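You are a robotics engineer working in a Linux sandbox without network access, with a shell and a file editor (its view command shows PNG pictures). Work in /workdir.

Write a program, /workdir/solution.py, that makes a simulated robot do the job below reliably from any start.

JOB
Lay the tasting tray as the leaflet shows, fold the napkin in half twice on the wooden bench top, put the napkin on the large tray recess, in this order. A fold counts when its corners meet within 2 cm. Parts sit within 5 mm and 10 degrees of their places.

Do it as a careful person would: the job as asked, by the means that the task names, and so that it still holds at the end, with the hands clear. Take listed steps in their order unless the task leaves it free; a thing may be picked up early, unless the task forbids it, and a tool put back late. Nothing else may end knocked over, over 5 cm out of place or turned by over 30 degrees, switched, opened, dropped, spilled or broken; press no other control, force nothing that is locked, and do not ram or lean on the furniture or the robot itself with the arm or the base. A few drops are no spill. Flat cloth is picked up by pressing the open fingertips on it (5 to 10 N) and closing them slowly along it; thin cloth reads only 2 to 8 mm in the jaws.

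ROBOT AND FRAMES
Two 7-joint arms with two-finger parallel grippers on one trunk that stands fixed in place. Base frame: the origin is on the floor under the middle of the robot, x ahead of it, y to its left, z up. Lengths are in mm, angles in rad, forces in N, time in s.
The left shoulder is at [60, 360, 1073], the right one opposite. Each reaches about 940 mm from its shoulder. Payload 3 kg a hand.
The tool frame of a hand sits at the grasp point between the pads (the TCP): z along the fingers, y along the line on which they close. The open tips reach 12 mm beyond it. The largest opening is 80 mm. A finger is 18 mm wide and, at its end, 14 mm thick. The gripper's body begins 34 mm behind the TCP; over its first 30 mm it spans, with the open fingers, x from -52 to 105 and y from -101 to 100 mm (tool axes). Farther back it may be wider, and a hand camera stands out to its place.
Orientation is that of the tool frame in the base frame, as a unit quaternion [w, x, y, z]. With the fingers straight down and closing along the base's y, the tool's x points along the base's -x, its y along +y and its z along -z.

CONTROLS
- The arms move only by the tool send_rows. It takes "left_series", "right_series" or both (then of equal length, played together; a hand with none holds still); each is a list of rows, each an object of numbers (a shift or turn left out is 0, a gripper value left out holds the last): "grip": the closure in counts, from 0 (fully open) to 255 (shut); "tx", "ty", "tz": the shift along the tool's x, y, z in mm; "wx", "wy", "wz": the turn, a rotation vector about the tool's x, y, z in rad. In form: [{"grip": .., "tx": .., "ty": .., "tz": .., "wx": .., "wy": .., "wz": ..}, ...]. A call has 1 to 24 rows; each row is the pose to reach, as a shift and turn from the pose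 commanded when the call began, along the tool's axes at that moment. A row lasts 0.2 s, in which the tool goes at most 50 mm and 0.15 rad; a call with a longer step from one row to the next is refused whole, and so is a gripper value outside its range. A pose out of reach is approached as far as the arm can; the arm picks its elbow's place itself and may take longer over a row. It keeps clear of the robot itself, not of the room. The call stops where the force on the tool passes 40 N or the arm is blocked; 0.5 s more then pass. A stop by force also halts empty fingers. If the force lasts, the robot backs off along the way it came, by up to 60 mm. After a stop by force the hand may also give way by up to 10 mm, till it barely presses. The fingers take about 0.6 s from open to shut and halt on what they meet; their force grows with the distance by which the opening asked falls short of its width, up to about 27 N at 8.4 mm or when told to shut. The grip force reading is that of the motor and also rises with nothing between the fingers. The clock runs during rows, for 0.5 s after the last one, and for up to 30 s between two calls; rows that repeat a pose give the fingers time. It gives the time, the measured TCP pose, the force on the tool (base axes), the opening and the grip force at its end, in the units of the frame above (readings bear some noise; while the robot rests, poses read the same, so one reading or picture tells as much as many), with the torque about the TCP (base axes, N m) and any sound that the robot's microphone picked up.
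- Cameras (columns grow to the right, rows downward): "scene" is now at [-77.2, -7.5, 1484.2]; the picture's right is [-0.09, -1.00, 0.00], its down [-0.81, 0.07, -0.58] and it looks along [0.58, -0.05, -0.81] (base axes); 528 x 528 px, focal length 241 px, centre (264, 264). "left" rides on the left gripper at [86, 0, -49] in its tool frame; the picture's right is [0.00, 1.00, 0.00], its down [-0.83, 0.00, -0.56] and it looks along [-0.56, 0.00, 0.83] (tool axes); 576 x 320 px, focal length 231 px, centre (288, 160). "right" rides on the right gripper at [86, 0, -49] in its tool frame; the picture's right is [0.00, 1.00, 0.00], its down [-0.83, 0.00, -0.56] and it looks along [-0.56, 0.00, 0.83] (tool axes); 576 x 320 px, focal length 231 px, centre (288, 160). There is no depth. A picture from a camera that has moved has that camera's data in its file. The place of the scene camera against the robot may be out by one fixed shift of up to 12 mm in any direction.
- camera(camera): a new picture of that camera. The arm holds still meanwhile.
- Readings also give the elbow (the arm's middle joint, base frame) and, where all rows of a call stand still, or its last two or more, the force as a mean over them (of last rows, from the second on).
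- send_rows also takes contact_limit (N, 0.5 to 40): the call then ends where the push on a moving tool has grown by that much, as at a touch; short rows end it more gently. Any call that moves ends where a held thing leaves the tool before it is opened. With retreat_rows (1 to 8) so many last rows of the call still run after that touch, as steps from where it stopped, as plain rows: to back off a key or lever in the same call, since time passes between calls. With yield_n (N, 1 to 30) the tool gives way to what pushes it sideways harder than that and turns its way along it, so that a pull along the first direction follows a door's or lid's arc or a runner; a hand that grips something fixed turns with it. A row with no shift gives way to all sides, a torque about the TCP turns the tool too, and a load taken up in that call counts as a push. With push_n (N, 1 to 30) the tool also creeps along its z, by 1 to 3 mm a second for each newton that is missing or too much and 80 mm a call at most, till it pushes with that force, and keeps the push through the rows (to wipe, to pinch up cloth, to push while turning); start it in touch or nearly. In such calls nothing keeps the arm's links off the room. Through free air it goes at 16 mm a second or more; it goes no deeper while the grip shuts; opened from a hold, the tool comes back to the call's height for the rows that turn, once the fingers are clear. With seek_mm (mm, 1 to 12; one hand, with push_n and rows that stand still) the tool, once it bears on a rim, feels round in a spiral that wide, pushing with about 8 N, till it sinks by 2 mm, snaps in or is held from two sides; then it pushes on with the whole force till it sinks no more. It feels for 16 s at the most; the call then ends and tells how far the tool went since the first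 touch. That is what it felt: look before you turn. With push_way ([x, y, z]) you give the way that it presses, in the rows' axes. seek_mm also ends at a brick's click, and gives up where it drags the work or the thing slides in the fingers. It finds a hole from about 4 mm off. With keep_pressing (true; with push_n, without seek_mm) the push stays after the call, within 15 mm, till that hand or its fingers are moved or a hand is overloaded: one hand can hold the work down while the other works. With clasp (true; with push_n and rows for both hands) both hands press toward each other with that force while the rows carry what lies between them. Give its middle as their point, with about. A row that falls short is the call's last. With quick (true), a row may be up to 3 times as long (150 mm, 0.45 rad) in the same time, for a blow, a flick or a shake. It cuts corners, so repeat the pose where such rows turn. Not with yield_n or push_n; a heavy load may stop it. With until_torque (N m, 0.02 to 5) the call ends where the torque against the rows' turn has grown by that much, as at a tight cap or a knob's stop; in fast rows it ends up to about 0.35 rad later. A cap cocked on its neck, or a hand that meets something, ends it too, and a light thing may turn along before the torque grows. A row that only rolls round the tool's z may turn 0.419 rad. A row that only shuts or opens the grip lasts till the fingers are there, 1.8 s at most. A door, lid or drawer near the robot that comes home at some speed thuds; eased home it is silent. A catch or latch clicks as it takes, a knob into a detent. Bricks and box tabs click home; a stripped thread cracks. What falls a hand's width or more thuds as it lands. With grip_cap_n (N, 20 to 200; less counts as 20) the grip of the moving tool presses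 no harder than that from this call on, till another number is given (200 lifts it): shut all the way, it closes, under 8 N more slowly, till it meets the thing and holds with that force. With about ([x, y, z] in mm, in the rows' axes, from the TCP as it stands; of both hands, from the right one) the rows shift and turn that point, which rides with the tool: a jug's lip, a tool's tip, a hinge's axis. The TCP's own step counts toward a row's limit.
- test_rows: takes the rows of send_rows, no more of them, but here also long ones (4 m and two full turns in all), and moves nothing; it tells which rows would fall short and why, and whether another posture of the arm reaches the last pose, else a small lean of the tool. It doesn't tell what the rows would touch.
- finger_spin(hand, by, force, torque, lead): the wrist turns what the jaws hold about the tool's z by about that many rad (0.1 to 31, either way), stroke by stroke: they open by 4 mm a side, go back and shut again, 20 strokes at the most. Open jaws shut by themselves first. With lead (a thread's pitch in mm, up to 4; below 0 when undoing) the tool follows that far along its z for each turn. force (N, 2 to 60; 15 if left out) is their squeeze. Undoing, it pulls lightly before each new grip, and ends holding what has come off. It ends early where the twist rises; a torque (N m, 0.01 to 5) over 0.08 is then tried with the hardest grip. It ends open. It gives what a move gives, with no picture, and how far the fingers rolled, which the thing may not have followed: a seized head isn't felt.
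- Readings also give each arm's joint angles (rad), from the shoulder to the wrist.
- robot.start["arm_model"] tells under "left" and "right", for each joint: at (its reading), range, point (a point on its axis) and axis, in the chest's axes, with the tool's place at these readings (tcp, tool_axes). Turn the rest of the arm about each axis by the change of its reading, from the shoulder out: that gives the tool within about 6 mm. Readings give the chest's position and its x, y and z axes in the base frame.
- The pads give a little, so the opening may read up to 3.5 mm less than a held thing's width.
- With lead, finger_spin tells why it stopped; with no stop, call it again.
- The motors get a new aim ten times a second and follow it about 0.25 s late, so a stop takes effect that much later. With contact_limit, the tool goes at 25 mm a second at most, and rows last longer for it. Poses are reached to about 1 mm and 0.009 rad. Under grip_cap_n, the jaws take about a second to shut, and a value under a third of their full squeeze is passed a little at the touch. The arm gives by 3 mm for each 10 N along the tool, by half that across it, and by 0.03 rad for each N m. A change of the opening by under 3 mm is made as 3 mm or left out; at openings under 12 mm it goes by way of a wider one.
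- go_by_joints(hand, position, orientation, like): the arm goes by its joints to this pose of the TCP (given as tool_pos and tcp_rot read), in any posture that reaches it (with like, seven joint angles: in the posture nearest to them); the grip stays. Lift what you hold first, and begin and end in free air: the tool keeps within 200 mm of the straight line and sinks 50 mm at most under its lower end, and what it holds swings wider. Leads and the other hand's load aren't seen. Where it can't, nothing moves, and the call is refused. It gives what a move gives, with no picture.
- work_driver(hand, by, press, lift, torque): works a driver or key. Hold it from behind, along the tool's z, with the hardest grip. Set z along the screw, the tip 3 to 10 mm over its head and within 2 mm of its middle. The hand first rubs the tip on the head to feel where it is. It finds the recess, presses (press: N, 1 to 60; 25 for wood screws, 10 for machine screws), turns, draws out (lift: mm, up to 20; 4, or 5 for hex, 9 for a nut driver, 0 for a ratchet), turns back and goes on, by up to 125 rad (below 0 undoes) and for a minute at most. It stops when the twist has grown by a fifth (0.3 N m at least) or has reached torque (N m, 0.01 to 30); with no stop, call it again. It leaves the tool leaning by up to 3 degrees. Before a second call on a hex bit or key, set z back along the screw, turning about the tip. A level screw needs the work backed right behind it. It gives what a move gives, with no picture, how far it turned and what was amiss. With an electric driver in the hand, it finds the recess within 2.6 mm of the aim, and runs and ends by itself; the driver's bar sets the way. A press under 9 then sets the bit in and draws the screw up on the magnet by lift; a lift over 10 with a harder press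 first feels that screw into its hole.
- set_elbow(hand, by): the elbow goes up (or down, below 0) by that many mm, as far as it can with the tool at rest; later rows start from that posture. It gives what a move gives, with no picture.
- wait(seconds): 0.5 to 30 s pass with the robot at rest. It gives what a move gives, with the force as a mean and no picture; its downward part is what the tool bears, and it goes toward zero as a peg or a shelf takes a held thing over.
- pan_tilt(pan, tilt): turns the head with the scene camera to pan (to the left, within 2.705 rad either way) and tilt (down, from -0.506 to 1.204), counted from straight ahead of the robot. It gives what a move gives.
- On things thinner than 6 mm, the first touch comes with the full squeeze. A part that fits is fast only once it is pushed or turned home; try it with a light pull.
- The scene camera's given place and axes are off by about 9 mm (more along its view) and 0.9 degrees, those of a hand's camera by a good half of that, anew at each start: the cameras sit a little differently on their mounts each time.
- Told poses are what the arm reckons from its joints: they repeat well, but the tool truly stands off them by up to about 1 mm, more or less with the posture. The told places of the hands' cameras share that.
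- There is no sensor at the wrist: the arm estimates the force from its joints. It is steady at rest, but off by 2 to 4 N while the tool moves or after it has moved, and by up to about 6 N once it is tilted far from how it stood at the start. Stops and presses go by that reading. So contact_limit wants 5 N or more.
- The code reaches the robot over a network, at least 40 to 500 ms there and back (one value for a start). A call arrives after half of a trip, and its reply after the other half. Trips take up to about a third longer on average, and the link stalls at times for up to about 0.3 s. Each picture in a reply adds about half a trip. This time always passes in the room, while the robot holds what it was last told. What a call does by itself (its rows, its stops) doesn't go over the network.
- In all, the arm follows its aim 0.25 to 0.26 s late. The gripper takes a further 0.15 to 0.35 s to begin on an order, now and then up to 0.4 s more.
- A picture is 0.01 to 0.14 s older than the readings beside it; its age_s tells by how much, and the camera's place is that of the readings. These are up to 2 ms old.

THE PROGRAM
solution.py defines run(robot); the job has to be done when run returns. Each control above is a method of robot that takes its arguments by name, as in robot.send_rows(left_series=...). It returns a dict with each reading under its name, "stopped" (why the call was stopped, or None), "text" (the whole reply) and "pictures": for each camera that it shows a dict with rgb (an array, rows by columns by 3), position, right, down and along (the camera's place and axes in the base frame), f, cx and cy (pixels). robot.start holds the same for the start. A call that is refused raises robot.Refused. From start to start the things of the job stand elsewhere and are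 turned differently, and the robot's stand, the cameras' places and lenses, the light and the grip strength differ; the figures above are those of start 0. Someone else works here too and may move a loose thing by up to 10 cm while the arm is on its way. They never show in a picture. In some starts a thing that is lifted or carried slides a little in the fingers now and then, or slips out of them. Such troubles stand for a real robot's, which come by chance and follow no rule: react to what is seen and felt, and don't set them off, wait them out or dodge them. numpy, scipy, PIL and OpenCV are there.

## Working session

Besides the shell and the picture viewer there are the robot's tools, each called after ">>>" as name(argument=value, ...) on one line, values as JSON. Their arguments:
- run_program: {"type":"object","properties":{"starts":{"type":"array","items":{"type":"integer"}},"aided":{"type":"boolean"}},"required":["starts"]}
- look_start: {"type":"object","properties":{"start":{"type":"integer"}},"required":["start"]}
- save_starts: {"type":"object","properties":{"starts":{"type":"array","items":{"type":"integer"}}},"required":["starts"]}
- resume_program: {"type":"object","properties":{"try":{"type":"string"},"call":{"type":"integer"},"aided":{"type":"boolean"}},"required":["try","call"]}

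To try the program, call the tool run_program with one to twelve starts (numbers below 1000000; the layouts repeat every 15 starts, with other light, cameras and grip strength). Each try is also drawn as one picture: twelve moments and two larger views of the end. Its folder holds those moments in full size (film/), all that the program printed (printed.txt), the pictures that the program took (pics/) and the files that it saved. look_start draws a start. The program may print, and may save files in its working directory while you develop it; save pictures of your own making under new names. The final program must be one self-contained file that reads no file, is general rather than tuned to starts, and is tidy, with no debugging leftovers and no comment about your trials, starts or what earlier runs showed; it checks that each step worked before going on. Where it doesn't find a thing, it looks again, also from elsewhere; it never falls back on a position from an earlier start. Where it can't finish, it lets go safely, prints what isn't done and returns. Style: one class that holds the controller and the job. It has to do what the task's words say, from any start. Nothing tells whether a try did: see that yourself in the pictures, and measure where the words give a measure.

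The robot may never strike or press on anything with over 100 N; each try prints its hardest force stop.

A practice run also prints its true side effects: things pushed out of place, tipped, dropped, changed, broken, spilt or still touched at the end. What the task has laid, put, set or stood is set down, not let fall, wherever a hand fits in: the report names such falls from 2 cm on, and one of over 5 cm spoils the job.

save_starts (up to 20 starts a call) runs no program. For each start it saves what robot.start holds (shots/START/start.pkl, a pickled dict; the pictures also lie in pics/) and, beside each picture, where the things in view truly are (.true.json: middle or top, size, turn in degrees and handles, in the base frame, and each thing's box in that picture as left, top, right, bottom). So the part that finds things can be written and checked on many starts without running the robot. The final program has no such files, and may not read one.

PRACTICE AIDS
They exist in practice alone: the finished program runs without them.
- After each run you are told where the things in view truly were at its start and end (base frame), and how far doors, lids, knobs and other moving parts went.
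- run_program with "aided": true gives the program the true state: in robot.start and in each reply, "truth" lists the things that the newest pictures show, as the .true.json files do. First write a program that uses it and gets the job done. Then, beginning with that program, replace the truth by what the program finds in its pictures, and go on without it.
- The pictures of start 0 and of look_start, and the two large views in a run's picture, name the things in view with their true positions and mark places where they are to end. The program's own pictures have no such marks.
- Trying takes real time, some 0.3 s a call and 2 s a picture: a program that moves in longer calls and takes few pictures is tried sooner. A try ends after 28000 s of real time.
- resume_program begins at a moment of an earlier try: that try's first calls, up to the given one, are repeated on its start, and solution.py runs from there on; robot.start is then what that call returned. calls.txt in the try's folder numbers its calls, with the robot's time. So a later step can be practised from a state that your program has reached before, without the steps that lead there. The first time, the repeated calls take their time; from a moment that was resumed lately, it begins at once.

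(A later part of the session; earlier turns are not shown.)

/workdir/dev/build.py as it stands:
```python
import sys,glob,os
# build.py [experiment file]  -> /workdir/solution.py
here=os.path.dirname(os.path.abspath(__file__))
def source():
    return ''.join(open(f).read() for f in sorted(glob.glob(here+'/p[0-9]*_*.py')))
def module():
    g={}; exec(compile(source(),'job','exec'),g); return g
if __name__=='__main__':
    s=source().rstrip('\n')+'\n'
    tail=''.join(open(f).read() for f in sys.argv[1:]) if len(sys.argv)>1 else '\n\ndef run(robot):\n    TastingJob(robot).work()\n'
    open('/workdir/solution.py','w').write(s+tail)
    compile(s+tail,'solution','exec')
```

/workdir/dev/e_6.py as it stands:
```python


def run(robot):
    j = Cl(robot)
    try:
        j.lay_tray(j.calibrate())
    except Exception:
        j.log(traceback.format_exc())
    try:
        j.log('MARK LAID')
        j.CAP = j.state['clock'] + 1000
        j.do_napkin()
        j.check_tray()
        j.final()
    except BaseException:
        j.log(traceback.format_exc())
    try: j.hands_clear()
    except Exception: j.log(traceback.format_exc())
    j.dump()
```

```bash
cd /workdir/dev; sed -n 255,298p p7_fold.py; cat fake2.py; cat p6_cloth.py
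```

```text
            return None
        return points, self.SIDE - 2 * self.INSET

    def lay_by_ridge(self, points, length, height, stations):
        """Pinches a ridge at two points near the side edges, lifts the napkin by it, and draws what then hangs
        over the bench's front edge, through stations (along, height)."""
        slack = length - np.linalg.norm(points[0] - points[1])
        yaw = self.heading(points[1] - points[0])
        insets = [next((extra for extra in range(0, 30, 2) if self.clear_of_others(point + side * extra * self.level(yaw), yaw) > 16),
                       30) for point, side in zip(points, (1, -1))]
        # The right wrist is at the end of its range here.
        aims = {"left": (points[0] + insets[0] * self.level(yaw), (yaw,)),
                "right": (points[1] - insets[1] * self.level(yaw), (max(yaw, -90),))}
        if not (self.pinch(30, **aims) or self.pinch(42, **{hand: aims[hand] for hand in aims if not self.has_cloth(hand)})):
            raise self.Trouble("the pinch at the napkin's edge caught nothing")
        if max(map(self.gap, self.HANDS)) > 2 * self.ONE_LAYER:
            raise self.Trouble("the pinch at the napkin's edge caught more than its top layer")
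        span, across = self.span() + slack, (insets[1] - insets[0]) / 2
        stances = (90, self.pitch_of("left")), (-90, self.pitch_of("right"))
        self.lift_clear(*self.HANDS)
        self.along([(130, height), (stations[0][0], height)], span, stances, across)
        self.call("wait", seconds=1.0)
        self.along(stations, span, stances, across, step=11)
        self.release(*self.HANDS, gap=20)

    def turn_over(self, holds):
        """Lifts the napkin just behind its near edge and lays it out afresh, square on the lane and smooth."""
        self.lay_by_ridge(*holds, 320, [(-65, 170), (60, 170), (152, 150), (236, 48)])

    def first_fold(self, holds):
        """Lifts the napkin by its middle line, and lays the two halves that then hang side by side one upon the other."""
        self.lay_by_ridge(*holds, 200, [(-35, 70), (20, 45), (165, 24)])

    def notch(self, outline, way):
        """How far apart the tips of the layers lie at the corner that points this way, as far as the outline shows them."""
        return float(np.linalg.norm(np.subtract(*(outline.points[np.argmax(outline.points @ self.level(way + side))]
                                                  for side in (-31, 31)))))

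    def strip_flaws(self, outline):
        """How far the two layers of the folded strip are shifted along the crease, how much wider than a half it is
        at its ends, and how far apart the tips of its open corners lie."""
        shape = self.rectangle(outline)
        yaw = self.wrap(shape.yaw - 90, 180)
        along, across = ((outline.points - shape.middle) @ self.turn("z", yaw)[:2, :2]).T
from fake import *
for run in sys.argv[1:]:
    f=Fake(run); f.lane=pickle.load(open('/workdir/runs/'+run+'/dump.pkl','rb'))['more']['lane']; print(run,f.lane.origin); f.stage=''
    f.take_turn('left')
    f.off=(0,0); f.length=350
    f.rim_hold=lambda o:(f.spot(270,50),(-90,-180))
    tips=iter([(150,-65),(130,-92),(100,-30)])
    def sc(near):
        f.look_at("left", f.over_bench(near, 0), 230, 0, -15, (0, 10, 20, 30, 40)); return f.C(f.spot(*next(tips)),0)
    f.see_corner=sc
    spans=iter([290,400,340,270,260])
    def st(most):
        (l,R),r=f.pose('left'),f.pose('right')[0]; f.line('left',r+f.unit(l-r)*next(spans),R); print(' stretch'); return f.span()
    f.stretch=st
    f.spread_napkin((f.spot(270,50),(-90,-180)))
    for name,al in (('turn_over',110),('first_fold',172)):
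        print(name); f.take_turn('left'); lc=f.lift_clear
        def l2(*h,**k): print('   pitch',[round(f.pitch_of(x)) for x in h],f.joints('right').round(2)); J.lift_clear(f,*h,**k)
        f.lift_clear=l2
        getattr(f,name)(([f.spot(al,131*s) for s in(1,-1)],263)); print('   end',[(f.on_lane(f.pose(h)[0][:2]).round(),round(f.pose(h)[0][2]-790),round(np.degrees(np.arccos(-f.pose(h)[1][2,2])))) for h in f.HANDS])
    # ------------------------------------------------------------------ seeing the napkin

    def napkin_outline(self, view, height=2.0):
        """The napkin's outline on the bench, counter-clockwise at every millimetre, and which of its points
        are truly its rim rather than the picture's; or None."""
        low = np.array([480.0, self.tray[1] - 100])
        pixels = self.project(view, self.grid(low, low + [560, 900], 1.0, self.bench + height))
        seen = self.sample(view.clear, pixels) > 0.99
        cloth = (self.sample(self.likeness(view, "napkin"), pixels) > 0.5) & seen
        cloth = cv2.morphologyEx(cloth.astype(np.uint8), cv2.MORPH_OPEN, np.ones((3, 3), np.uint8))
        cloth = cv2.morphologyEx(cloth, cv2.MORPH_CLOSE, np.ones((5, 5), np.uint8))
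        contours = cv2.findContours(cloth, cv2.RETR_EXTERNAL, cv2.CHAIN_APPROX_NONE)[0]
        contour = max(contours, key=cv2.contourArea, default=None)
        if contour is None or cv2.contourArea(contour) < 1500:
            return None
        cells = ndimage.gaussian_filter1d(contour[:, 0, ::-1].astype(float), 1.5, axis=0, mode="wrap")
        run = np.r_[0, np.cumsum(np.linalg.norm(np.diff(cells, axis=0), axis=1))]
        cells = np.stack([np.interp(np.arange(run[-1]), run, column) for column in cells.T], -1)
        inner = ndimage.binary_erosion(seen, iterations=4)
        return Record(points=low + cells, sure=inner[tuple(np.round(cells).astype(int).T)],
                      area=cv2.contourArea(contour))

    def corner_at(self, outline, index, legs=(10, 45)):
        """The corner at an outline's point: its tip, the way into the cloth, its opening angle, and whether
        it is clean, that is square, sharp and in full view."""
        point = outline.points[index]
        sides = [np.take(outline.points, index + side * np.arange(*legs), 0, mode="wrap") for side in (-1, 1)]
        ways = self.unit([side[len(side) // 2:].mean(0) - side[:len(side) // 2].mean(0) for side in sides])
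        opening = (self.heading(ways[0]) - self.heading(ways[1])) % 360
        inward = self.level(self.heading(ways[1]) + opening / 2)
        tip, blunt = point, np.inf
        if 40 < opening < 140:
            meeting = sides[0].mean(0) + ways[0] * np.linalg.solve(ways.T, sides[1].mean(0) - sides[0].mean(0))[0]
            blunt = np.linalg.norm(outline.points - meeting, axis=1).min()
            tip = meeting if blunt < 8 else point
        sure = bool(np.take(outline.sure, index + np.arange(-25, 26), mode="wrap").all())
        return Record(tip=tip, inward=inward, opening=opening, index=index, sure=sure, blunt=blunt,
                      clean=sure and blunt < 8 and 64 < opening < 116)

    def farthest_corner(self, outline, way):
        return self.corner_at(outline, int(np.argmax(outline.points @ np.asarray(way, float)[:2])))

    def corners(self, outline):
        """All corners that stand out from an outline."""
        ahead, behind = (np.roll(outline.points, shift, 0) - outline.points for shift in (-22, 22))
        sharpness = np.where(ahead[:, 0] * behind[:, 1] > ahead[:, 1] * behind[:, 0],
                             np.linalg.norm(ahead + behind, axis=1), 0)
        peaks = (sharpness == ndimage.maximum_filter1d(sharpness, 35, mode="wrap")) & (sharpness > 16)
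        return [self.corner_at(outline, int(index)) for index in np.flatnonzero(peaks)]

    def crookedness(self, outline, first, last):
        """How far a stretch of an outline strays from the straight line between its ends."""
        points = np.take(outline.points, np.arange(min(first, last), max(first, last) + 1), 0, mode="wrap")
        return float(np.abs((points - points[0]) @ self.level(self.heading(points[-1] - points[0]) + 90)).max())

    def rectangle(self, outline):
        """The rectangle round an outline: its middle, its short and long side, the heading of the long one,
        and the share of it that is cloth."""
        middle, sides, angle = cv2.minAreaRect(outline.points.astype(np.float32))
        return Record(middle=np.array(middle), short=min(sides), long=max(sides), fill=outline.area / np.prod(sides),
                      yaw=angle + 90 * (sides[1] > sides[0]))

    def hanging_shape(self):
        """Points that the lower part of the napkin fills as it hangs from the left hand. The right hand looks at it
        from three sides, from so low that nothing on the bench is behind it."""
        top = self.pose("left")[0]
        axes = [np.arange(*span, 3.0) for span in (top[0] + [-135, 135], top[1] + [-135, 135], (self.bench + 125, top[2] - 110))]
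        cells = np.stack(np.meshgrid(*axes, indexing="ij"), -1)
        votes = np.zeros(cells.shape[:3], int)
        self.set_gap("right", 80)
        for yaw in (112, 52, 82):
            view = self.look_at("right", self.over_bench(top, 220), 280, yaw, 70, (0, -8))
            if view is not None:
                pixels = self.project(view, cells)
                cloth = self.sample(cv2.dilate(self.likeness(view, "napkin"), np.ones((3, 3))), pixels) > 0.4
                votes += np.where(cloth, 1, -3) * (self.sample(view.clear, pixels) > 0.99)
        labels, count = ndimage.label(votes >= 2, np.ones((3, 3, 3)))
        sizes = np.bincount(labels.ravel())[1:]
        if not count or sizes.max() < 300:
            raise self.Trouble("the napkin is not seen to hang from the fingers")
        return cells[labels == 1 + np.argmax(sizes)]

    # ------------------------------------------------------------------ handling cloth

    BODY_HEIGHT = 19.0
    PINCH_DEPTH = 18.0
    PINCH_GAP = 44.0
    ONE_LAYER = 2.7
    PITCHES = (0, 7, -7, 14, -14, 22, -22, -30, -35)

    def level(self, yaw):
        return self.turn("z", yaw)[:2, 0]

    def over_bench(self, point, height):
        return np.r_[point[:2], self.bench + height]

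    def reaching(self, hand, place, yaw, pitch=0.0):
        """A pose with the fingers down, leaning away from the shoulder as far as it takes to get there,
        and raised if the hand would then touch the bench or its body the tray."""
        place = np.array(place, float)
        outward = (place - self.forward(hand, self.joints(hand))[2][1]) * [1, 1, 0]
        for angle in (0, 8, -8, 16, 24, 32, 42, 50):
            rot = self.turn(np.cross(outward, self.UP), angle) @ self.facing(yaw, pitch)
            if self.posture(hand, place + 6 * self.unit(outward), rot) is not None:
                break
        depth = max(self.hand_depth(rot, 0.0) + 3, self.hand_depth(rot, 0.0, slice(2)) + self.BODY_HEIGHT)
        return np.r_[place[:2], max(place[2], self.bench + depth)], rot

    def pinching_pose(self, hand, gap, floor, point, yaws, pitches=PITCHES):
        """A pose within reach that has both fingertips on the bench around a point, or None. It is the most upright
        one that closes most nearly the way of the first yaw."""
        for pitch, yaw in sorted(itertools.product(pitches, yaws),
                                 key=lambda pair: abs(pair[0]) + abs(self.wrap(pair[1] - yaws[0], 180))):
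            rot = self.facing(yaw, pitch)
            place = self.over_bench(point, floor + self.hand_depth(rot, gap, slice(2, None))) - rot[:, 2] * [8, 8, 0]
            if not self.crowds(hand, place, rot) and all(
                    self.posture(hand, place + shift, rot) is not None for shift in ([3, 0, -6], [0, 0, 60])):
                return place, rot
        return None

    def has_cloth(self, hand):
        return 0.6 < self.gap(hand) < 16 and self.state[hand + "_grasp_force"] > 3

    def touch_down(self, poses):
        """Lowers hands to poses that have their fingertips on the bench, till they feel it."""
        if not self.follow({hand: [(place + 18 * self.UP, rot)] for hand, (place, rot) in poses.items()}, step=12):
            raise self.Trouble("a hand was stopped on its way to the napkin")
        self.follow({hand: [(place - 6 * self.UP, rot)] for hand, (place, rot) in poses.items()}, step=1.6, contact_limit=6)

    def bear_on(self, gap, floor=0.0, **aims):
        """Sets open fingertips on the cloth. A hand's aim is a point and the yaws that it may take."""
        poses = {hand: self.pinching_pose(hand, gap, floor, *aim) for hand, aim in aims.items()}
        if None in poses.values():
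            raise self.Trouble("the napkin is out of reach")
        for hand, (place, rot) in poses.items():
            self.set_gap(hand, gap)
            if not self.travel(hand, place + 50 * self.UP, rot):
                raise self.Trouble("a hand was stopped on its way to the napkin")
        self.touch_down(poses)

    def rise(self, *hands, by=50.0):
        self.follow({hand: [(self.pose(hand)[0] + by * self.UP, self.pose(hand)[1])] for hand in hands}, step=by / 4 + 1)

    def pinch(self, gap=PINCH_GAP, **aims):
        """Presses open fingertips on the cloth, closes them slowly and tells whether they all hold it."""
        self.bear_on(gap, **aims)
        rows = [{}] * 2 + [{"grip": self.counts(g)} for g in np.linspace(gap, 0, int(gap / 6) + 1)]
        self.call("send_rows", **{hand + "_series": rows for hand in aims}, push_n=7)
        missed = [hand for hand in aims if not self.has_cloth(hand)]
        if missed:
            self.release(*missed)
        return not missed

    def unpinch(self, hand, gap, floor):
        """Opens the fingers slowly while they press on what is below, which smooths out the ridge that they held."""
        place, rot = self.pose(hand)
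        self.touch_down({hand: (self.over_bench(place, floor + self.hand_depth(rot, 2.0, slice(2, None))), rot)})
        rows = [{}] * 3 + [{"grip": self.counts(g)} for g in np.linspace(8, gap, 8)] + [{}] * 2
        self.call("send_rows", **{hand + "_series": rows}, push_n=6)
        self.rise(hand)

    def shove(self, hand, point, yaw, goal, turn, floor=0.0):
        """Slides the napkin as a whole under two fingertips, so that a point of it gets to a goal, and turns it."""
        pitches = [pitch for pitch in self.PITCHES if self.pinching_pose(hand, 80, floor, goal, (yaw + turn,), (pitch,))]
        self.bear_on(80, floor, **{hand: (point, (yaw,), pitches or self.PITCHES)})
        (place, rot), middle = self.pose(hand), np.r_[point, 0]
        path = [(middle + share * np.r_[goal - point, 0] + spin @ (place - middle), spin @ rot)
                for share in np.linspace(0, 1, 2 + int(abs(turn) / 30))[1:] for spin in [self.turn("z", share * turn)]]
        done = self.follow({hand: path}, step=8, swing=0.05, push_n=5)
        self.rise(hand)
        if not done:
            raise self.Trouble("the hand that slid the napkin was stopped")

    def aim_at(self, corner, turns, deeper=0.0):
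        """The aim for a pinch whose ridge runs from a point of the outline into the cloth."""
        return corner.tip + (self.PINCH_DEPTH + deeper) * corner.inward, self.heading(corner.inward) + np.array(turns)

    def release(self, *hands, gap=30.0):
        self.call("send_rows", **{hand + "_series": [{"grip": self.counts(max(g, self.gap(hand)))}
                                                     for g in np.linspace(10, gap, 4)] for hand in hands})
        self.rise(*hands)

    def shed(self, *hands):
        """Lets go of cloth that may be draped round a finger, and rises so far that it slides off."""
        self.release(*hands, gap=70)
        self.rise(*hands, by=130)

    def pitch_of(self, hand):
        return self.heading(-self.pose(hand)[1][2, ::-2])

    def yaw_of(self, hand):
        """The hand's yaw, counted on through the range that its wrist turns through."""
        (place, rot), angles = self.pose(hand), self.joints(hand)
        rough = self.heading(place - self.forward(hand, angles)[2][1]) + np.degrees(angles[6]) * self.WRIST_SENSE[hand]
        return rough + self.wrap(self.heading(rot[:, 1]) - 90 - rough)

    def catch_tip(self):
        """The right hand takes the lowest tip of the napkin that hangs from the left one."""
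        for bite in (12, 18, 25):
            shape = self.hanging_shape()
            above = shape[:, 2].min() - self.bench - 215
            if above > 35:
                self.line("left", self.pose("left")[0] - above * self.UP, step=12)
                self.call("wait", seconds=1.0)
                shape = self.hanging_shape()
            lowest = shape[shape[:, 2] < shape[:, 2].min() + 4]
            lowest = lowest[np.argmin(np.linalg.norm(lowest - lowest.mean(0), axis=1))]
            near = shape[(np.abs(shape[:, 2] - lowest[2] - bite) < 7) & (np.linalg.norm(shape - lowest, axis=1) < bite + 22)]
            point = np.r_[near[:, :2].mean(0), lowest[2] + bite]
            above = shape[(shape[:, 2] > point[2]) & (shape[:, 2] < point[2] + 70)][::3]
            poses = [(point + 3 * rot[:, 2], rot) for rot in (self.facing(yaw, 100) for yaw in (70, 85, 58, 100))]
            poses.sort(key=lambda pose: -min(self.clearance(*pose, 80, above), 8) // 4)
            place, rot = next((pose for pose in poses if self.posture("right", *pose) is not None), poses[0])
            dip = min(35, place[2] - self.bench - self.hand_depth(rot) - 8) * self.UP
            way = [(place - 130 * rot[:, 2] * [1, 1, 0] - dip, rot), (place - 15 * rot[:, 2] * [1, 1, 0] - dip, rot)]
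            if self.follow({"right": way}, step=25) and self.line("right", place, rot, step=8):
                self.set_gap("right", 0, rows=6)
                if self.has_cloth("right"):
                    return
                self.set_gap("right", 80)
            self.follow({"right": way[::-1]}, step=25)
        raise self.Trouble("the hanging tip of the napkin was not caught")

    def span(self):
        return float(np.linalg.norm(self.pose("left")[0] - self.pose("right")[0]))

    def stretch(self, most):
        """Takes the left hand away from the right one till the napkin is taut, eases it, and returns the span."""
        (left, rot), right = self.pose("left"), self.pose("right")[0]
        way = self.unit(left - right)
        self.line("left", right + most * way, rot, step=4, contact_limit=6)
        self.line("left", self.pose("left")[0] - 10 * way, rot, step=10)
        return self.span()

    def lead(self, step=18.0, **paths):
        """Takes hands that hold cloth through stations (point, height, yaw and, if wanted, pitch),
        and sees that they still hold it."""
        done = self.follow({hand: [self.reaching(hand, self.over_bench(point, height), *turns)
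                                   for point, height, *turns in path] for hand, path in paths.items()}, step=step)
        if not all(self.has_cloth(hand) for hand in paths):
            raise self.Trouble("the napkin slipped out of the fingers")
        if not done:
            raise self.Trouble("a hand that held the napkin was stopped")

    def lead_pair(self, stations, heading, span, stances, step=18.0):
        """Takes both hands abreast through stations (middle, height). On the way to the first one they swing round
        to this heading and span, and each to its stance: how far it is turned inward, and its pitch."""
        left, right = (self.pose(hand)[0] for hand in self.HANDS)
        last = np.r_[(left + right)[:2] / 2, np.linalg.norm((left - right)[:2]), left[2] - self.bench, right[2] - self.bench,
                     self.wrap(self.heading(left - right) - 90), [self.yaw_of(hand) for hand in self.HANDS],
                     [self.pitch_of(hand) for hand in self.HANDS]]
        (left_splay, left_pitch), (right_splay, right_pitch) = stances
        paths = {hand: [] for hand in self.HANDS}
        for middle, height in stations:
            goal = np.r_[middle, span, height, height, heading, heading - left_splay, heading + right_splay,
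                         left_pitch, right_pitch]
            for values in np.linspace(last, goal, 2 + int(np.abs(goal - last)[5:].max() / 20))[1:]:
                for index, hand in enumerate(self.HANDS):
                    point = values[:2] + (0.5 - index) * values[2] * self.level(values[5] + 90)
                    paths[hand].append((point, *values[[3 + index, 6 + index, 8 + index]]))
            last = goal
        self.lead(step, **paths)

    def lift_clear(self, *hands, height=60.0):
        """Takes hands that have pinched cloth straight up from the bench."""
        places = {hand: self.pose(hand)[0] for hand in hands}
        self.follow({hand: [(self.over_bench(place, max(height, place[2] - self.bench)), self.pose(hand)[1])]
                     for hand, place in places.items()}, step=12)

    def see_corner(self, near):
        """A close look at the corner that points towards the robot."""
        self.set_gap("left", 80)
        for _ in range(2):
            view = self.look_at("left", self.over_bench(near, 0), 230, 0, -15, (0, 10, 20, 30, 40))
            outline = view and self.napkin_outline(view)
            if not outline:
                break
            corner = self.farthest_corner(outline, [-1, 0])
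            if corner.sure:
                return corner
            near = corner.tip
        raise self.Trouble("the napkin's corner is not where it was laid")

    def take_corner(self, near):
        """The left hand pinches the corner that is expected at a place."""
        for deeper in (0, 4):
            corner = self.see_corner(near)
            near = corner.tip
            if self.pinch(left=self.aim_at(corner, (0, -25), deeper)):
                return
        raise self.Trouble("the pinch at a corner caught nothing")
```

```bash
cd /workdir/dev; python3 build.py && cp /workdir/solution.py /workdir/dev/final_0315.py; python3 -m pyflakes /workdir/solution.py 2>&1 | head; python3 build.py e_log.py e_cloth.py e_6.py
```

```text
python3.13: No module named pyflakes
```

>>> run_program(starts=[46,47,48,49,50,51,52,53,56,57,58,59], aided=true)

```text
start 46: the program ran to its end; ended at 1277 s after 624 calls; force stops 0; side effects: none; picture: runs/063_start46/film.png
truly, at the start (base frame, mm): tasting tray middle [841.0, -161.0, 747.0], turned -91.0 degrees; flavour card middle [689.0, 194.0, 773.0], turned -77.0 degrees; iced petit four middle [628.0, -146.0, 763.0], turned 91.0 degrees; iced petit four middle [603.0, 19.0, 761.0], turned -89.0 degrees; iced petit four middle [671.0, -231.0, 763.0], turned 85.0 degrees; iced petit four middle [628.0, -49.0, 763.0], turned 78.0 degrees; cake fork middle [594.0, -339.0, 746.0], turned 163.0 degrees; cake fork middle [692.0, -365.0, 746.0], turned 1.0 degrees; napkin middle [769.0, 231.0, 757.0], its own corners [[746.0, 321.0, 742.0], [732.0, 242.0, 749.0], [831.0, 117.0, 741.0], [781.0, 278.0, 761.0]], 25% lying open; wooden bench top top [874.0, 370.0, 740.0], turned -90.0 degrees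; large tray recess top [843.0, -59.0, 749.0], turned -91.0 degrees; sample plate middle [654.0, -90.0, 743.0], turned -91.0 degrees; clothes peg middle [642.0, 395.0, 748.0], turned -10.0 degrees
truly, at the end (base frame, mm): tasting tray middle [840.0, -161.0, 747.0], turned -91.0 degrees; flavour card middle [916.0, -262.0, 782.0], turned -91.0 degrees; iced petit four middle [851.0, -204.0, 766.0], turned 89.0 degrees; iced petit four middle [850.0, -271.0, 767.0], turned 179.0 degrees; iced petit four middle [781.0, -203.0, 766.0], turned 89.0 degrees; iced petit four middle [780.0, -269.0, 766.0], turned 89.0 degrees; cake fork middle [815.0, -320.0, 755.0], turned -91.0 degrees; cake fork middle [815.0, -353.0, 755.0], turned -90.0 degrees; napkin middle [841.0, -61.0, 752.0], its own corners [[771.0, 13.0, 762.0], [770.0, 15.0, 759.0], [776.0, 19.0, 751.0], [773.0, 17.0, 750.0]], 25% lying open; wooden bench top top [874.0, 370.0, 740.0], turned -90.0 degrees; large tray recess top [842.0, -59.0, 749.0], turned -91.0 degrees; clothes peg middle [642.0, 395.0, 748.0], turned -10.0 degrees

start 47: the program ran to its end; ended at 1199 s after 650 calls; force stops 0; side effects: none; picture: runs/063_start47/film.png
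truly, at the start (base frame, mm): tasting tray middle [805.0, -197.0, 747.0], turned -92.0 degrees; flavour card middle [628.0, 268.0, 773.0], turned -88.0 degrees; iced petit four middle [627.0, 34.0, 763.0], turned 53.0 degrees; iced petit four middle [581.0, -43.0, 762.0], turned 166.0 degrees; iced petit four middle [648.0, -64.0, 763.0], turned -3.0 degrees; iced petit four middle [713.0, 152.0, 757.0], turned 164.0 degrees; cake fork middle [584.0, -343.0, 746.0], turned -7.0 degrees; cake fork middle [638.0, -362.0, 746.0], turned 2.0 degrees; napkin middle [815.0, 249.0, 760.0], its own corners [[804.0, 341.0, 742.0], [786.0, 246.0, 741.0], [837.0, 108.0, 741.0], [889.0, 300.0, 741.0]], 25% lying open; wooden bench top top [874.0, 370.0, 740.0], turned -90.0 degrees; large tray recess top [809.0, -95.0, 749.0], turned -92.0 degrees; clothes peg middle [642.0, 395.0, 748.0], turned -10.0 degrees; sample plate middle [626.0, -105.0, 743.0], turned -92.0 degrees
truly, at the end (base frame, mm): tasting tray middle [805.0, -197.0, 747.0], turned -92.0 degrees; flavour card middle [880.0, -299.0, 782.0], turned -92.0 degrees; iced petit four middle [815.0, -239.0, 766.0], turned -2.0 degrees; iced petit four middle [814.0, -306.0, 767.0], turned 88.0 degrees; iced petit four middle [746.0, -236.0, 766.0], turned -92.0 degrees; iced petit four middle [743.0, -303.0, 766.0], turned 88.0 degrees; cake fork middle [778.0, -355.0, 755.0], turned -92.0 degrees; cake fork middle [776.0, -389.0, 755.0], turned -92.0 degrees; napkin middle [809.0, -97.0, 752.0], its own corners [[738.0, -23.0, 752.0], [736.0, -15.0, 750.0], [736.0, -14.0, 751.0], [740.0, -20.0, 752.0]], 25% lying open; wooden bench top top [874.0, 370.0, 740.0], turned -90.0 degrees; large tray recess top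 [809.0, -95.0, 749.0], turned -92.0 degrees; clothes peg middle [642.0, 395.0, 748.0], turned -10.0 degrees

start 48: the program ran to its end; ended at 899 s after 486 calls; force stops 0; side effects: none; picture: runs/063_start48/film.png
truly, at the start (base frame, mm): tasting tray middle [814.0, -215.0, 747.0], turned -92.0 degrees; flavour card middle [618.0, 234.0, 773.0], turned -113.0 degrees; iced petit four middle [654.0, 50.0, 763.0], turned 81.0 degrees; iced petit four middle [741.0, 73.0, 758.0], turned 92.0 degrees; iced petit four middle [649.0, -227.0, 763.0], turned -15.0 degrees; iced petit four middle [580.0, -170.0, 761.0], turned -64.0 degrees; cake fork middle [614.0, -368.0, 746.0], turned 1.0 degrees; cake fork middle [648.0, -345.0, 746.0], turned 0.0 degrees; napkin middle [816.0, 236.0, 756.0], its own corners [[796.0, 327.0, 741.0], [765.0, 253.0, 741.0], [818.0, 108.0, 741.0], [924.0, 283.0, 741.0]], 36% lying open; wooden bench top top [874.0, 370.0, 740.0], turned -90.0 degrees; large tray recess top [818.0, -113.0, 749.0], turned -92.0 degrees; sample plate middle [634.0, -103.0, 743.0], turned -94.0 degrees; clothes peg middle [642.0, 395.0, 748.0], turned -10.0 degrees
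truly, at the end (base frame, mm): tasting tray middle [813.0, -216.0, 747.0], turned -92.0 degrees; flavour card middle [888.0, -318.0, 782.0], turned -92.0 degrees; iced petit four middle [824.0, -259.0, 766.0], turned -3.0 degrees; iced petit four middle [822.0, -325.0, 767.0], turned 88.0 degrees; iced petit four middle [755.0, -257.0, 766.0], turned -92.0 degrees; iced petit four middle [752.0, -323.0, 766.0], turned -92.0 degrees; cake fork middle [786.0, -373.0, 755.0], turned -92.0 degrees; cake fork middle [785.0, -408.0, 755.0], turned -92.0 degrees; napkin middle [815.0, -115.0, 753.0], its own corners [[743.0, -32.0, 751.0], [749.0, -38.0, 753.0], [751.0, -36.0, 754.0], [747.0, -35.0, 750.0]], 26% lying open; wooden bench top top [874.0, 370.0, 740.0], turned -90.0 degrees; large tray recess top [817.0, -114.0, 749.0], turned -92.0 degrees; clothes peg middle [642.0, 395.0, 748.0], turned -10.0 degrees

start 49: the program ran to its end; ended at 1545 s after 810 calls; force stops 0; side effects: none; picture: runs/063_start49/film.png
truly, at the start (base frame, mm): tasting tray middle [800.0, -234.0, 747.0], turned -87.0 degrees; flavour card middle [593.0, 83.0, 773.0], turned -107.0 degrees; iced petit four middle [627.0, -184.0, 763.0], turned -86.0 degrees; iced petit four middle [728.0, 38.0, 758.0], turned -138.0 degrees; iced petit four middle [600.0, -265.0, 763.0], turned -76.0 degrees; iced petit four middle [575.0, -31.0, 761.0], turned -74.0 degrees; cake fork middle [597.0, -411.0, 746.0], turned 11.0 degrees; cake fork middle [645.0, -391.0, 746.0], turned 6.0 degrees; napkin middle [822.0, 156.0, 758.0], its own corners [[801.0, 248.0, 741.0], [767.0, 168.0, 741.0], [824.0, -15.0, 741.0], [858.0, 207.0, 743.0]], 31% lying open; wooden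 bench top top [874.0, 320.0, 740.0], turned -90.0 degrees; large tray recess top [794.0, -133.0, 749.0], turned -87.0 degrees; clothes peg middle [642.0, 345.0, 748.0], turned -10.0 degrees; sample plate middle [627.0, -145.0, 743.0], turned -90.0 degrees
truly, at the end (base frame, mm): tasting tray middle [800.0, -235.0, 747.0], turned -87.0 degrees; flavour card middle [884.0, -331.0, 782.0], turned -87.0 degrees; iced petit four middle [815.0, -277.0, 766.0], turned 93.0 degrees; iced petit four middle [820.0, -344.0, 767.0], turned 4.0 degrees; iced petit four middle [745.0, -282.0, 766.0], turned 93.0 degrees; iced petit four middle [749.0, -347.0, 766.0], turned -176.0 degrees; cake fork middle [786.0, -395.0, 755.0], turned -86.0 degrees; cake fork middle [789.0, -428.0, 755.0], turned -87.0 degrees; napkin middle [752.0, 164.0, 744.0], its own corners [[814.0, 239.0, 749.0], [832.0, 237.0, 741.0], [833.0, 237.0, 744.0], [827.0, 240.0, 745.0]], 26% lying open; wooden bench top top [874.0, 320.0, 740.0], turned -90.0 degrees; large tray recess top [794.0, -133.0, 749.0], turned -87.0 degrees; clothes peg middle [642.0, 345.0, 748.0], turned -10.0 degrees

start 50: the program ran to its end; ended at 1254 s after 600 calls; force stops 0; side effects: none; picture: runs/063_start50/film.png
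truly, at the start (base frame, mm): tasting tray middle [815.0, -288.0, 747.0], turned -87.0 degrees; flavour card middle [618.0, 69.0, 773.0], turned -102.0 degrees; iced petit four middle [654.0, -252.0, 763.0], turned 78.0 degrees; iced petit four middle [626.0, -328.0, 764.0], turned -173.0 degrees; iced petit four middle [673.0, 92.0, 757.0], turned 168.0 degrees; iced petit four middle [585.0, -136.0, 762.0], turned -9.0 degrees; cake fork middle [563.0, -325.0, 746.0], turned 177.0 degrees; cake fork middle [659.0, -440.0, 746.0], turned 4.0 degrees; napkin middle [812.0, 108.0, 758.0], its own corners [[797.0, 202.0, 742.0], [768.0, 112.0, 741.0], [843.0, -27.0, 741.0], [854.0, 147.0, 745.0]], 27% lying open; wooden bench top top [874.0, 270.0, 740.0], turned -90.0 degrees; large tray recess top [810.0, -186.0, 749.0], turned -87.0 degrees; sample plate middle [627.0, -195.0, 743.0], turned -90.0 degrees; clothes peg middle [642.0, 295.0, 748.0], turned -10.0 degrees
truly, at the end (base frame, mm): tasting tray middle [815.0, -288.0, 747.0], turned -87.0 degrees; flavour card middle [898.0, -386.0, 782.0], turned -87.0 degrees; iced petit four middle [830.0, -330.0, 766.0], turned -178.0 degrees; iced petit four middle [833.0, -395.0, 767.0], turned 2.0 degrees; iced petit four middle [759.0, -334.0, 766.0], turned -88.0 degrees; iced petit four middle [763.0, -399.0, 766.0], turned -178.0 degrees; cake fork middle [800.0, -447.0, 755.0], turned -88.0 degrees; cake fork middle [801.0, -481.0, 755.0], turned -87.0 degrees; napkin middle [809.0, -187.0, 752.0], its own corners [[729.0, -113.0, 753.0], [729.0, -114.0, 752.0], [733.0, -116.0, 757.0], [733.0, -115.0, 754.0]], 26% lying open; wooden bench top top [874.0, 270.0, 740.0], turned -90.0 degrees; large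 tray recess top [810.0, -186.0, 749.0], turned -87.0 degrees; sample plate middle [627.0, -195.0, 743.0], turned -90.0 degrees; clothes peg middle [643.0, 298.0, 748.0], turned -9.0 degrees

start 51: the program ran to its end; ended at 1090 s after 606 calls; force stops 0; side effects: none; picture: runs/063_start51/film.png
truly, at the start (base frame, mm): tasting tray middle [818.0, -194.0, 747.0], turned -90.0 degrees; flavour card middle [628.0, 164.0, 773.0], turned -91.0 degrees; iced petit four middle [685.0, 113.0, 757.0], turned -142.0 degrees; iced petit four middle [586.0, -43.0, 762.0], turned -171.0 degrees; iced petit four middle [621.0, -229.0, 763.0], turned -170.0 degrees; iced petit four middle [681.0, 244.0, 757.0], turned 95.0 degrees; cake fork middle [586.0, -365.0, 746.0], turned -161.0 degrees; cake fork middle [663.0, -347.0, 746.0], turned -3.0 degrees; napkin middle [826.0, 265.0, 759.0], its own corners [[808.0, 359.0, 741.0], [784.0, 275.0, 741.0], [862.0, 129.0, 741.0], [912.0, 313.0, 741.0]], 25% lying open; wooden bench top top [874.0, 370.0, 740.0], turned -90.0 degrees; large tray recess top [818.0, -92.0, 749.0], turned -90.0 degrees; clothes peg middle [642.0, 395.0, 748.0], turned -10.0 degrees; sample plate middle [634.0, -106.0, 743.0], turned -86.0 degrees
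truly, at the end (base frame, mm): tasting tray middle [818.0, -194.0, 747.0], turned -90.0 degrees; flavour card middle [897.0, -294.0, 782.0], turned -90.0 degrees; iced petit four middle [831.0, -237.0, 766.0], turned 90.0 degrees; iced petit four middle [831.0, -304.0, 767.0], turned 90.0 degrees; iced petit four middle [761.0, -238.0, 766.0], turned 90.0 degrees; iced petit four middle [761.0, -304.0, 766.0], turned 90.0 degrees; cake fork middle [795.0, -354.0, 755.0], turned -90.0 degrees; cake fork middle [796.0, -388.0, 755.0], turned -91.0 degrees; napkin middle [817.0, -95.0, 753.0], its own corners [[744.0, -13.0, 751.0], [744.0, -31.0, 753.0], [745.0, -21.0, 752.0], [744.0, -16.0, 752.0]], 26% lying open; wooden bench top top [874.0, 370.0, 740.0], turned -90.0 degrees; large tray recess top [818.0, -92.0, 749.0], turned -90.0 degrees; clothes peg middle [642.0, 395.0, 748.0], turned -10.0 degrees

start 52: the program ran to its end; ended at 1234 s after 613 calls; force stops 0; side effects: none; picture: runs/063_start52/film.png
truly, at the start (base frame, mm): tasting tray middle [794.0, -166.0, 747.0], turned -90.0 degrees; flavour card middle [689.0, 221.0, 773.0], turned -78.0 degrees; iced petit four middle [616.0, -33.0, 763.0], turned -145.0 degrees; iced petit four middle [582.0, 67.0, 762.0], turned -64.0 degrees; iced petit four middle [627.0, -160.0, 763.0], turned -86.0 degrees; iced petit four middle [726.0, 132.0, 757.0], turned -85.0 degrees; cake fork middle [601.0, -288.0, 746.0], turned 2.0 degrees; cake fork middle [645.0, -303.0, 746.0], turned -1.0 degrees; napkin middle [819.0, 261.0, 756.0], its own corners [[786.0, 373.0, 741.0], [776.0, 286.0, 741.0], [840.0, 144.0, 741.0], [935.0, 329.0, 741.0]], 37% lying open; wooden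 bench top top [874.0, 420.0, 740.0], turned -90.0 degrees; large tray recess top [794.0, -64.0, 749.0], turned -90.0 degrees; clothes peg middle [642.0, 445.0, 748.0], turned -10.0 degrees; sample plate middle [626.0, -44.0, 743.0], turned -89.0 degrees
truly, at the end (base frame, mm): tasting tray middle [794.0, -166.0, 747.0], turned -90.0 degrees; flavour card middle [896.0, -132.0, 756.0], turned -91.0 degrees; iced petit four middle [807.0, -210.0, 766.0], turned 180.0 degrees; iced petit four middle [807.0, -275.0, 767.0], turned -90.0 degrees; iced petit four middle [737.0, -208.0, 766.0], turned -90.0 degrees; iced petit four middle [736.0, -275.0, 766.0], turned -180.0 degrees; cake fork middle [601.0, -288.0, 746.0], turned 2.0 degrees; cake fork middle [645.0, -303.0, 746.0], turned -1.0 degrees; napkin middle [794.0, -68.0, 753.0], its own corners [[719.0, 11.0, 752.0], [720.0, -2.0, 755.0], [724.0, 14.0, 752.0], [717.0, 6.0, 754.0]], 25% lying open; wooden bench top top [874.0, 420.0, 740.0], turned -90.0 degrees; large tray recess top [794.0, -64.0, 749.0], turned -90.0 degrees; clothes peg middle [642.0, 449.0, 748.0], turned -9.0 degrees

start 53: the program ran to its end; ended at 1133 s after 578 calls; force stops 0; side effects: none; picture: runs/063_start53/film.png
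truly, at the start (base frame, mm): tasting tray middle [808.0, -216.0, 747.0], turned -89.0 degrees; flavour card middle [621.0, 130.0, 773.0], turned -114.0 degrees; iced petit four middle [597.0, 26.0, 763.0], turned -76.0 degrees; iced petit four middle [692.0, 211.0, 758.0], turned -57.0 degrees; iced petit four middle [608.0, -232.0, 763.0], turned 130.0 degrees; iced petit four middle [617.0, -124.0, 763.0], turned -164.0 degrees; cake fork middle [601.0, -367.0, 746.0], turned 8.0 degrees; cake fork middle [655.0, -343.0, 746.0], turned -1.0 degrees; napkin middle [818.0, 254.0, 755.0], its own corners [[824.0, 342.0, 742.0], [795.0, 259.0, 741.0], [839.0, 111.0, 742.0], [912.0, 282.0, 741.0]], 26% lying open; wooden bench top top [874.0, 370.0, 740.0], turned -90.0 degrees; large tray recess top [806.0, -114.0, 749.0], turned -89.0 degrees; sample plate middle [624.0, -100.0, 743.0], turned -87.0 degrees; clothes peg middle [642.0, 395.0, 748.0], turned -10.0 degrees
truly, at the end (base frame, mm): tasting tray middle [806.0, -216.0, 747.0], turned -89.0 degrees; flavour card middle [886.0, -314.0, 782.0], turned -89.0 degrees; iced petit four middle [819.0, -259.0, 766.0], turned -179.0 degrees; iced petit four middle [819.0, -324.0, 767.0], turned -89.0 degrees; iced petit four middle [748.0, -260.0, 766.0], turned -89.0 degrees; iced petit four middle [748.0, -326.0, 766.0], turned 91.0 degrees; cake fork middle [786.0, -376.0, 755.0], turned -89.0 degrees; cake fork middle [786.0, -410.0, 755.0], turned -89.0 degrees; napkin middle [806.0, -115.0, 753.0], its own corners [[737.0, -41.0, 756.0], [736.0, -49.0, 761.0], [730.0, -38.0, 753.0], [729.0, -39.0, 754.0]], 25% lying open; wooden bench top top [874.0, 370.0, 740.0], turned -90.0 degrees; large tray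 recess top [805.0, -114.0, 749.0], turned -89.0 degrees; clothes peg middle [642.0, 395.0, 748.0], turned -10.0 degrees

start 56: the program ran to its end; ended at 932 s after 501 calls; force stops 0; side effects: none; picture: runs/063_start56/film.png
truly, at the start (base frame, mm): tasting tray middle [802.0, -194.0, 747.0], turned -92.0 degrees; flavour card middle [642.0, 214.0, 773.0], turned -106.0 degrees; iced petit four middle [627.0, -134.0, 763.0], turned -86.0 degrees; iced petit four middle [595.0, -62.0, 764.0], turned 7.0 degrees; iced petit four middle [597.0, -199.0, 763.0], turned -29.0 degrees; iced petit four middle [730.0, 84.0, 757.0], turned 115.0 degrees; cake fork middle [603.0, -347.0, 746.0], turned -1.0 degrees; cake fork middle [648.0, -365.0, 746.0], turned -178.0 degrees; napkin middle [828.0, 239.0, 756.0], its own corners [[828.0, 339.0, 741.0], [780.0, 252.0, 741.0], [849.0, 113.0, 742.0], [926.0, 283.0, 741.0]], 31% lying open; wooden bench top top [874.0, 370.0, 740.0], turned -90.0 degrees; large tray recess top [806.0, -92.0, 749.0], turned -92.0 degrees; clothes peg middle [642.0, 395.0, 748.0], turned -10.0 degrees; sample plate middle [627.0, -95.0, 743.0], turned -90.0 degrees
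truly, at the end (base frame, mm): tasting tray middle [802.0, -194.0, 747.0], turned -92.0 degrees; flavour card middle [877.0, -297.0, 782.0], turned -92.0 degrees; iced petit four middle [813.0, -237.0, 766.0], turned 178.0 degrees; iced petit four middle [812.0, -303.0, 767.0], turned -2.0 degrees; iced petit four middle [743.0, -235.0, 766.0], turned -92.0 degrees; iced petit four middle [742.0, -301.0, 766.0], turned 88.0 degrees; cake fork middle [775.0, -351.0, 755.0], turned -92.0 degrees; cake fork middle [774.0, -386.0, 755.0], turned -90.0 degrees; napkin middle [805.0, -92.0, 752.0], its own corners [[729.0, -12.0, 753.0], [736.0, -16.0, 754.0], [735.0, -21.0, 754.0], [733.0, -10.0, 751.0]], 25% lying open; wooden bench top top [874.0, 370.0, 740.0], turned -90.0 degrees; large tray recess top [805.0, -92.0, 749.0], turned -92.0 degrees; clothes peg middle [642.0, 396.0, 748.0], turned -9.0 degrees

start 57: the program ran to its end; ended at 1255 s after 713 calls; force stops 0; side effects: none; picture: runs/063_start57/film.png
truly, at the start (base frame, mm): tasting tray middle [814.0, -221.0, 747.0], turned -87.0 degrees; flavour card middle [586.0, 122.0, 773.0], turned -93.0 degrees; iced petit four middle [596.0, -189.0, 763.0], turned 151.0 degrees; iced petit four middle [615.0, -117.0, 764.0], turned 109.0 degrees; iced petit four middle [638.0, -263.0, 763.0], turned -178.0 degrees; iced petit four middle [677.0, 72.0, 757.0], turned -145.0 degrees; cake fork middle [611.0, -384.0, 746.0], turned -3.0 degrees; cake fork middle [663.0, -387.0, 746.0], turned 3.0 degrees; napkin middle [821.0, 174.0, 753.0], its own corners [[807.0, 261.0, 742.0], [799.0, 169.0, 741.0], [850.0, 37.0, 741.0], [897.0, 237.0, 741.0]], 29% lying open; wooden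 bench top top [874.0, 320.0, 740.0], turned -90.0 degrees; large tray recess top [809.0, -119.0, 749.0], turned -87.0 degrees; sample plate middle [613.0, -147.0, 743.0], turned -88.0 degrees; clothes peg middle [642.0, 345.0, 748.0], turned -10.0 degrees
truly, at the end (base frame, mm): tasting tray middle [815.0, -222.0, 747.0], turned -87.0 degrees; flavour card middle [899.0, -317.0, 782.0], turned -87.0 degrees; iced petit four middle [829.0, -264.0, 766.0], turned -86.0 degrees; iced petit four middle [834.0, -330.0, 767.0], turned 3.0 degrees; iced petit four middle [759.0, -269.0, 766.0], turned 3.0 degrees; iced petit four middle [764.0, -334.0, 766.0], turned 93.0 degrees; cake fork middle [804.0, -382.0, 755.0], turned -86.0 degrees; cake fork middle [806.0, -417.0, 755.0], turned -87.0 degrees; napkin middle [807.0, -121.0, 752.0], its own corners [[729.0, -49.0, 753.0], [730.0, -52.0, 753.0], [730.0, -54.0, 760.0], [729.0, -50.0, 750.0]], 26% lying open; wooden bench top top [874.0, 320.0, 740.0], turned -90.0 degrees; large tray recess top [809.0, -120.0, 749.0], turned -87.0 degrees; clothes peg middle [642.0, 347.0, 748.0], turned -11.0 degrees

start 58: the program ran to its end; ended at 1139 s after 582 calls; force stops 0; side effects: none; picture: runs/063_start58/film.png
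truly, at the start (base frame, mm): tasting tray middle [823.0, -243.0, 747.0], turned -87.0 degrees; flavour card middle [622.0, 136.0, 773.0], turned -87.0 degrees; iced petit four middle [598.0, -51.0, 763.0], turned 70.0 degrees; iced petit four middle [684.0, 110.0, 758.0], turned -48.0 degrees; iced petit four middle [650.0, -261.0, 763.0], turned 79.0 degrees; iced petit four middle [647.0, -119.0, 763.0], turned -26.0 degrees; cake fork middle [560.0, -189.0, 746.0], turned 180.0 degrees; cake fork middle [610.0, -376.0, 746.0], turned 153.0 degrees; napkin middle [808.0, 212.0, 757.0], its own corners [[813.0, 298.0, 742.0], [771.0, 222.0, 741.0], [844.0, 77.0, 741.0], [897.0, 252.0, 741.0]], 26% lying open; wooden bench top top [874.0, 320.0, 740.0], turned -90.0 degrees; large tray recess top [817.0, -142.0, 749.0], turned -87.0 degrees; sample plate middle [627.0, -145.0, 743.0], turned -90.0 degrees; clothes peg middle [642.0, 345.0, 748.0], turned -10.0 degrees
truly, at the end (base frame, mm): tasting tray middle [823.0, -244.0, 747.0], turned -86.0 degrees; flavour card middle [908.0, -338.0, 782.0], turned -86.0 degrees; iced petit four middle [837.0, -286.0, 766.0], turned -177.0 degrees; iced petit four middle [842.0, -353.0, 767.0], turned 4.0 degrees; iced petit four middle [767.0, -291.0, 766.0], turned -176.0 degrees; iced petit four middle [772.0, -356.0, 766.0], turned 94.0 degrees; cake fork middle [811.0, -406.0, 755.0], turned -87.0 degrees; cake fork middle [814.0, -437.0, 755.0], turned -84.0 degrees; napkin middle [816.0, -141.0, 752.0], its own corners [[735.0, -69.0, 751.0], [737.0, -72.0, 752.0], [736.0, -75.0, 754.0], [737.0, -69.0, 750.0]], 25% lying open; wooden bench top top [874.0, 320.0, 740.0], turned -90.0 degrees; large tray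 recess top [817.0, -142.0, 749.0], turned -86.0 degrees; clothes peg middle [642.0, 345.0, 748.0], turned -10.0 degrees

start 59: the program ran to its end; ended at 914 s after 521 calls; force stops 0; side effects: none; picture: runs/063_start59/film.png
truly, at the start (base frame, mm): tasting tray middle [822.0, -214.0, 747.0], turned -91.0 degrees; flavour card middle [611.0, 154.0, 773.0], turned -65.0 degrees; iced petit four middle [639.0, -12.0, 763.0], turned 83.0 degrees; iced petit four middle [681.0, 148.0, 758.0], turned -133.0 degrees; iced petit four middle [632.0, -202.0, 763.0], turned -91.0 degrees; iced petit four middle [627.0, -99.0, 763.0], turned -96.0 degrees; cake fork middle [665.0, -389.0, 746.0], turned 13.0 degrees; cake fork middle [602.0, -406.0, 746.0], turned -169.0 degrees; napkin middle [806.0, 206.0, 757.0], its own corners [[786.0, 296.0, 742.0], [765.0, 223.0, 741.0], [828.0, 71.0, 741.0], [899.0, 263.0, 741.0]], 31% lying open; wooden bench top top [874.0, 320.0, 740.0], turned -90.0 degrees; large tray recess top [824.0, -112.0, 749.0], turned -91.0 degrees; sample plate middle [624.0, -137.0, 743.0], turned -94.0 degrees; clothes peg middle [642.0, 345.0, 748.0], turned -10.0 degrees
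truly, at the end (base frame, mm): tasting tray middle [820.0, -214.0, 747.0], turned -91.0 degrees; flavour card middle [896.0, -315.0, 782.0], turned -91.0 degrees; iced petit four middle [831.0, -257.0, 766.0], turned -1.0 degrees; iced petit four middle [831.0, -323.0, 767.0], turned -91.0 degrees; iced petit four middle [762.0, -256.0, 766.0], turned -91.0 degrees; iced petit four middle [760.0, -322.0, 766.0], turned -91.0 degrees; cake fork middle [794.0, -373.0, 755.0], turned -91.0 degrees; cake fork middle [792.0, -406.0, 755.0], turned -89.0 degrees; napkin middle [821.0, -113.0, 752.0], its own corners [[748.0, -38.0, 752.0], [749.0, -38.0, 753.0], [748.0, -42.0, 757.0], [749.0, -38.0, 750.0]], 26% lying open; wooden bench top top [874.0, 320.0, 740.0], turned -90.0 degrees; large tray recess top [822.0, -112.0, 749.0], turned -91.0 degrees; clothes peg middle [642.0, 345.0, 748.0], turned -10.0 degrees
```

```bash
cd /workdir/dev; cat /workdir/runs/063_start52/printed.txt | head -20; sed -n '1,/MARK LAID/p' /workdir/runs/063_start52/log.txt | cut -c1-220
```

```text
28 search card
50 inspect lemon [615.4 -32.6 762.6] 0.95 err [-0.6  0.4 -0.4] yaw -0 tilt 0/1
64 pick lemon right True cost 0.0 [0.1 0.  5.5] pitch 0 lean 0 gap 39.8 16.6
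64   route lemon 27 top 34  cpu 0.4
70   carried lemon 39.8 err [ 0.   0.4 -0.5] yaw -0 tilt 0/0
87 seated lemon True [ 0.2 -0.1  0.4] 0.95 err [-0.6 -0.  -0.1] yaw -1 tilt 0/2
105 inspect raspberry [581.  67. 763.] 0.89 err [-1.  0.  1.] yaw 1 tilt 10/9
128 pick raspberry right True cost 0.0 [-0.1  0.   6.4] pitch 0 lean 0 gap 39.2 18.0
128   route raspberry 57 top 34  cpu 0.5
137   carried raspberry 39.2 err [-0.5 -0.7  0.5] yaw -0 tilt 1/0
154 seated raspberry True [-0.1  0.7  2. ] 0.92 err [-0.8 -0.1  0.5] yaw -1 tilt 0/5
166 inspect pistachio [ 627.2 -160.1  761.9] 0.89 err [ 0.2 -0.1 -1.1] yaw -1 tilt 0/2
182 pick pistachio right True cost 0.0 [0.4 0.  6.5] pitch 0 lean 0 gap 39.2 17.5
182   route pistachio 13 top 34  cpu 0.3
185   carried pistachio 39.2 err [-0.9 -1.  -1.1] yaw -0 tilt 0/0
203 seated pistachio True [0.1 0.4 0.4] 0.84 err [-0.4 -0.1 -0.1] yaw -1 tilt 0/1
217 inspect chocolate [725.1 131.9 758.1] 1.00 err [-0.9 -0.1  1.1] yaw 0 tilt 0/1
242 pick chocolate right True cost 3.0 [0.  0.1 5.7] pitch -24 lean 0 gap 39.5 16.3
242   route chocolate 62 top 34  cpu 0.5
252 elbow r [ 1.1  0.8 -0.5] [ 0.7  0.7 -0.3]
256   carried chocolate 39.5 err [-0.2 -1.   0.7] yaw -0 tilt 0/0
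275 seated chocolate True [-0.3  0.2  0.2] 0.78 err [-0.1 -0.4 -0.3] yaw 0 tilt 0/1
286 inspect card [687.8 221.1 780.5] 0.88 err [-1.2  0.1  2. ] yaw -0 tilt 0/0
312 pick card right True cost 12.0 [-0.  -0.2  9.2] pitch 0 lean 17 gap 1.7 17.8
312   route card 59 top 42  cpu 0.6
320   STOP row 6 (right hand): the held thing left the tool; the comma z [(829.4, [-1.7, 0.6, 1.7])]
320   carried card 0.0 err [-43.  -26.3  58.3] yaw 0 tilt 90/17
320 TROUBLE the card did not get to its place in the fingers
320 NOTE the card did not get to its place in the fingers
320   card before release [84.3 35.9  8.5] 90 [36.9  9.3 80.9]
342 inspect card [ 886.5 -131.3  756.7] 0.98 err [ 7.5 -0.3 -0.3] yaw -0 tilt 90/4
353 lane [549. 264.] -0.0
353 Traceback (most recent call last):
  File "solution.py", line 2469, in run
    j.lay_tray(j.calibrate())
    ~~~~~~~~~~^^^^^^^^^^^^^^^
  File "solution.py", line 1432, in lay_tray
    self.lay(slot)
    ~~~~~~~~^^^^^^
  File "solution.py", line 1402, in lay
    raise self.Trouble(f"the {slot} is out of reach")
<run_path>.TastingJob.Trouble: the card is out of reach

353 MARK LAID
```

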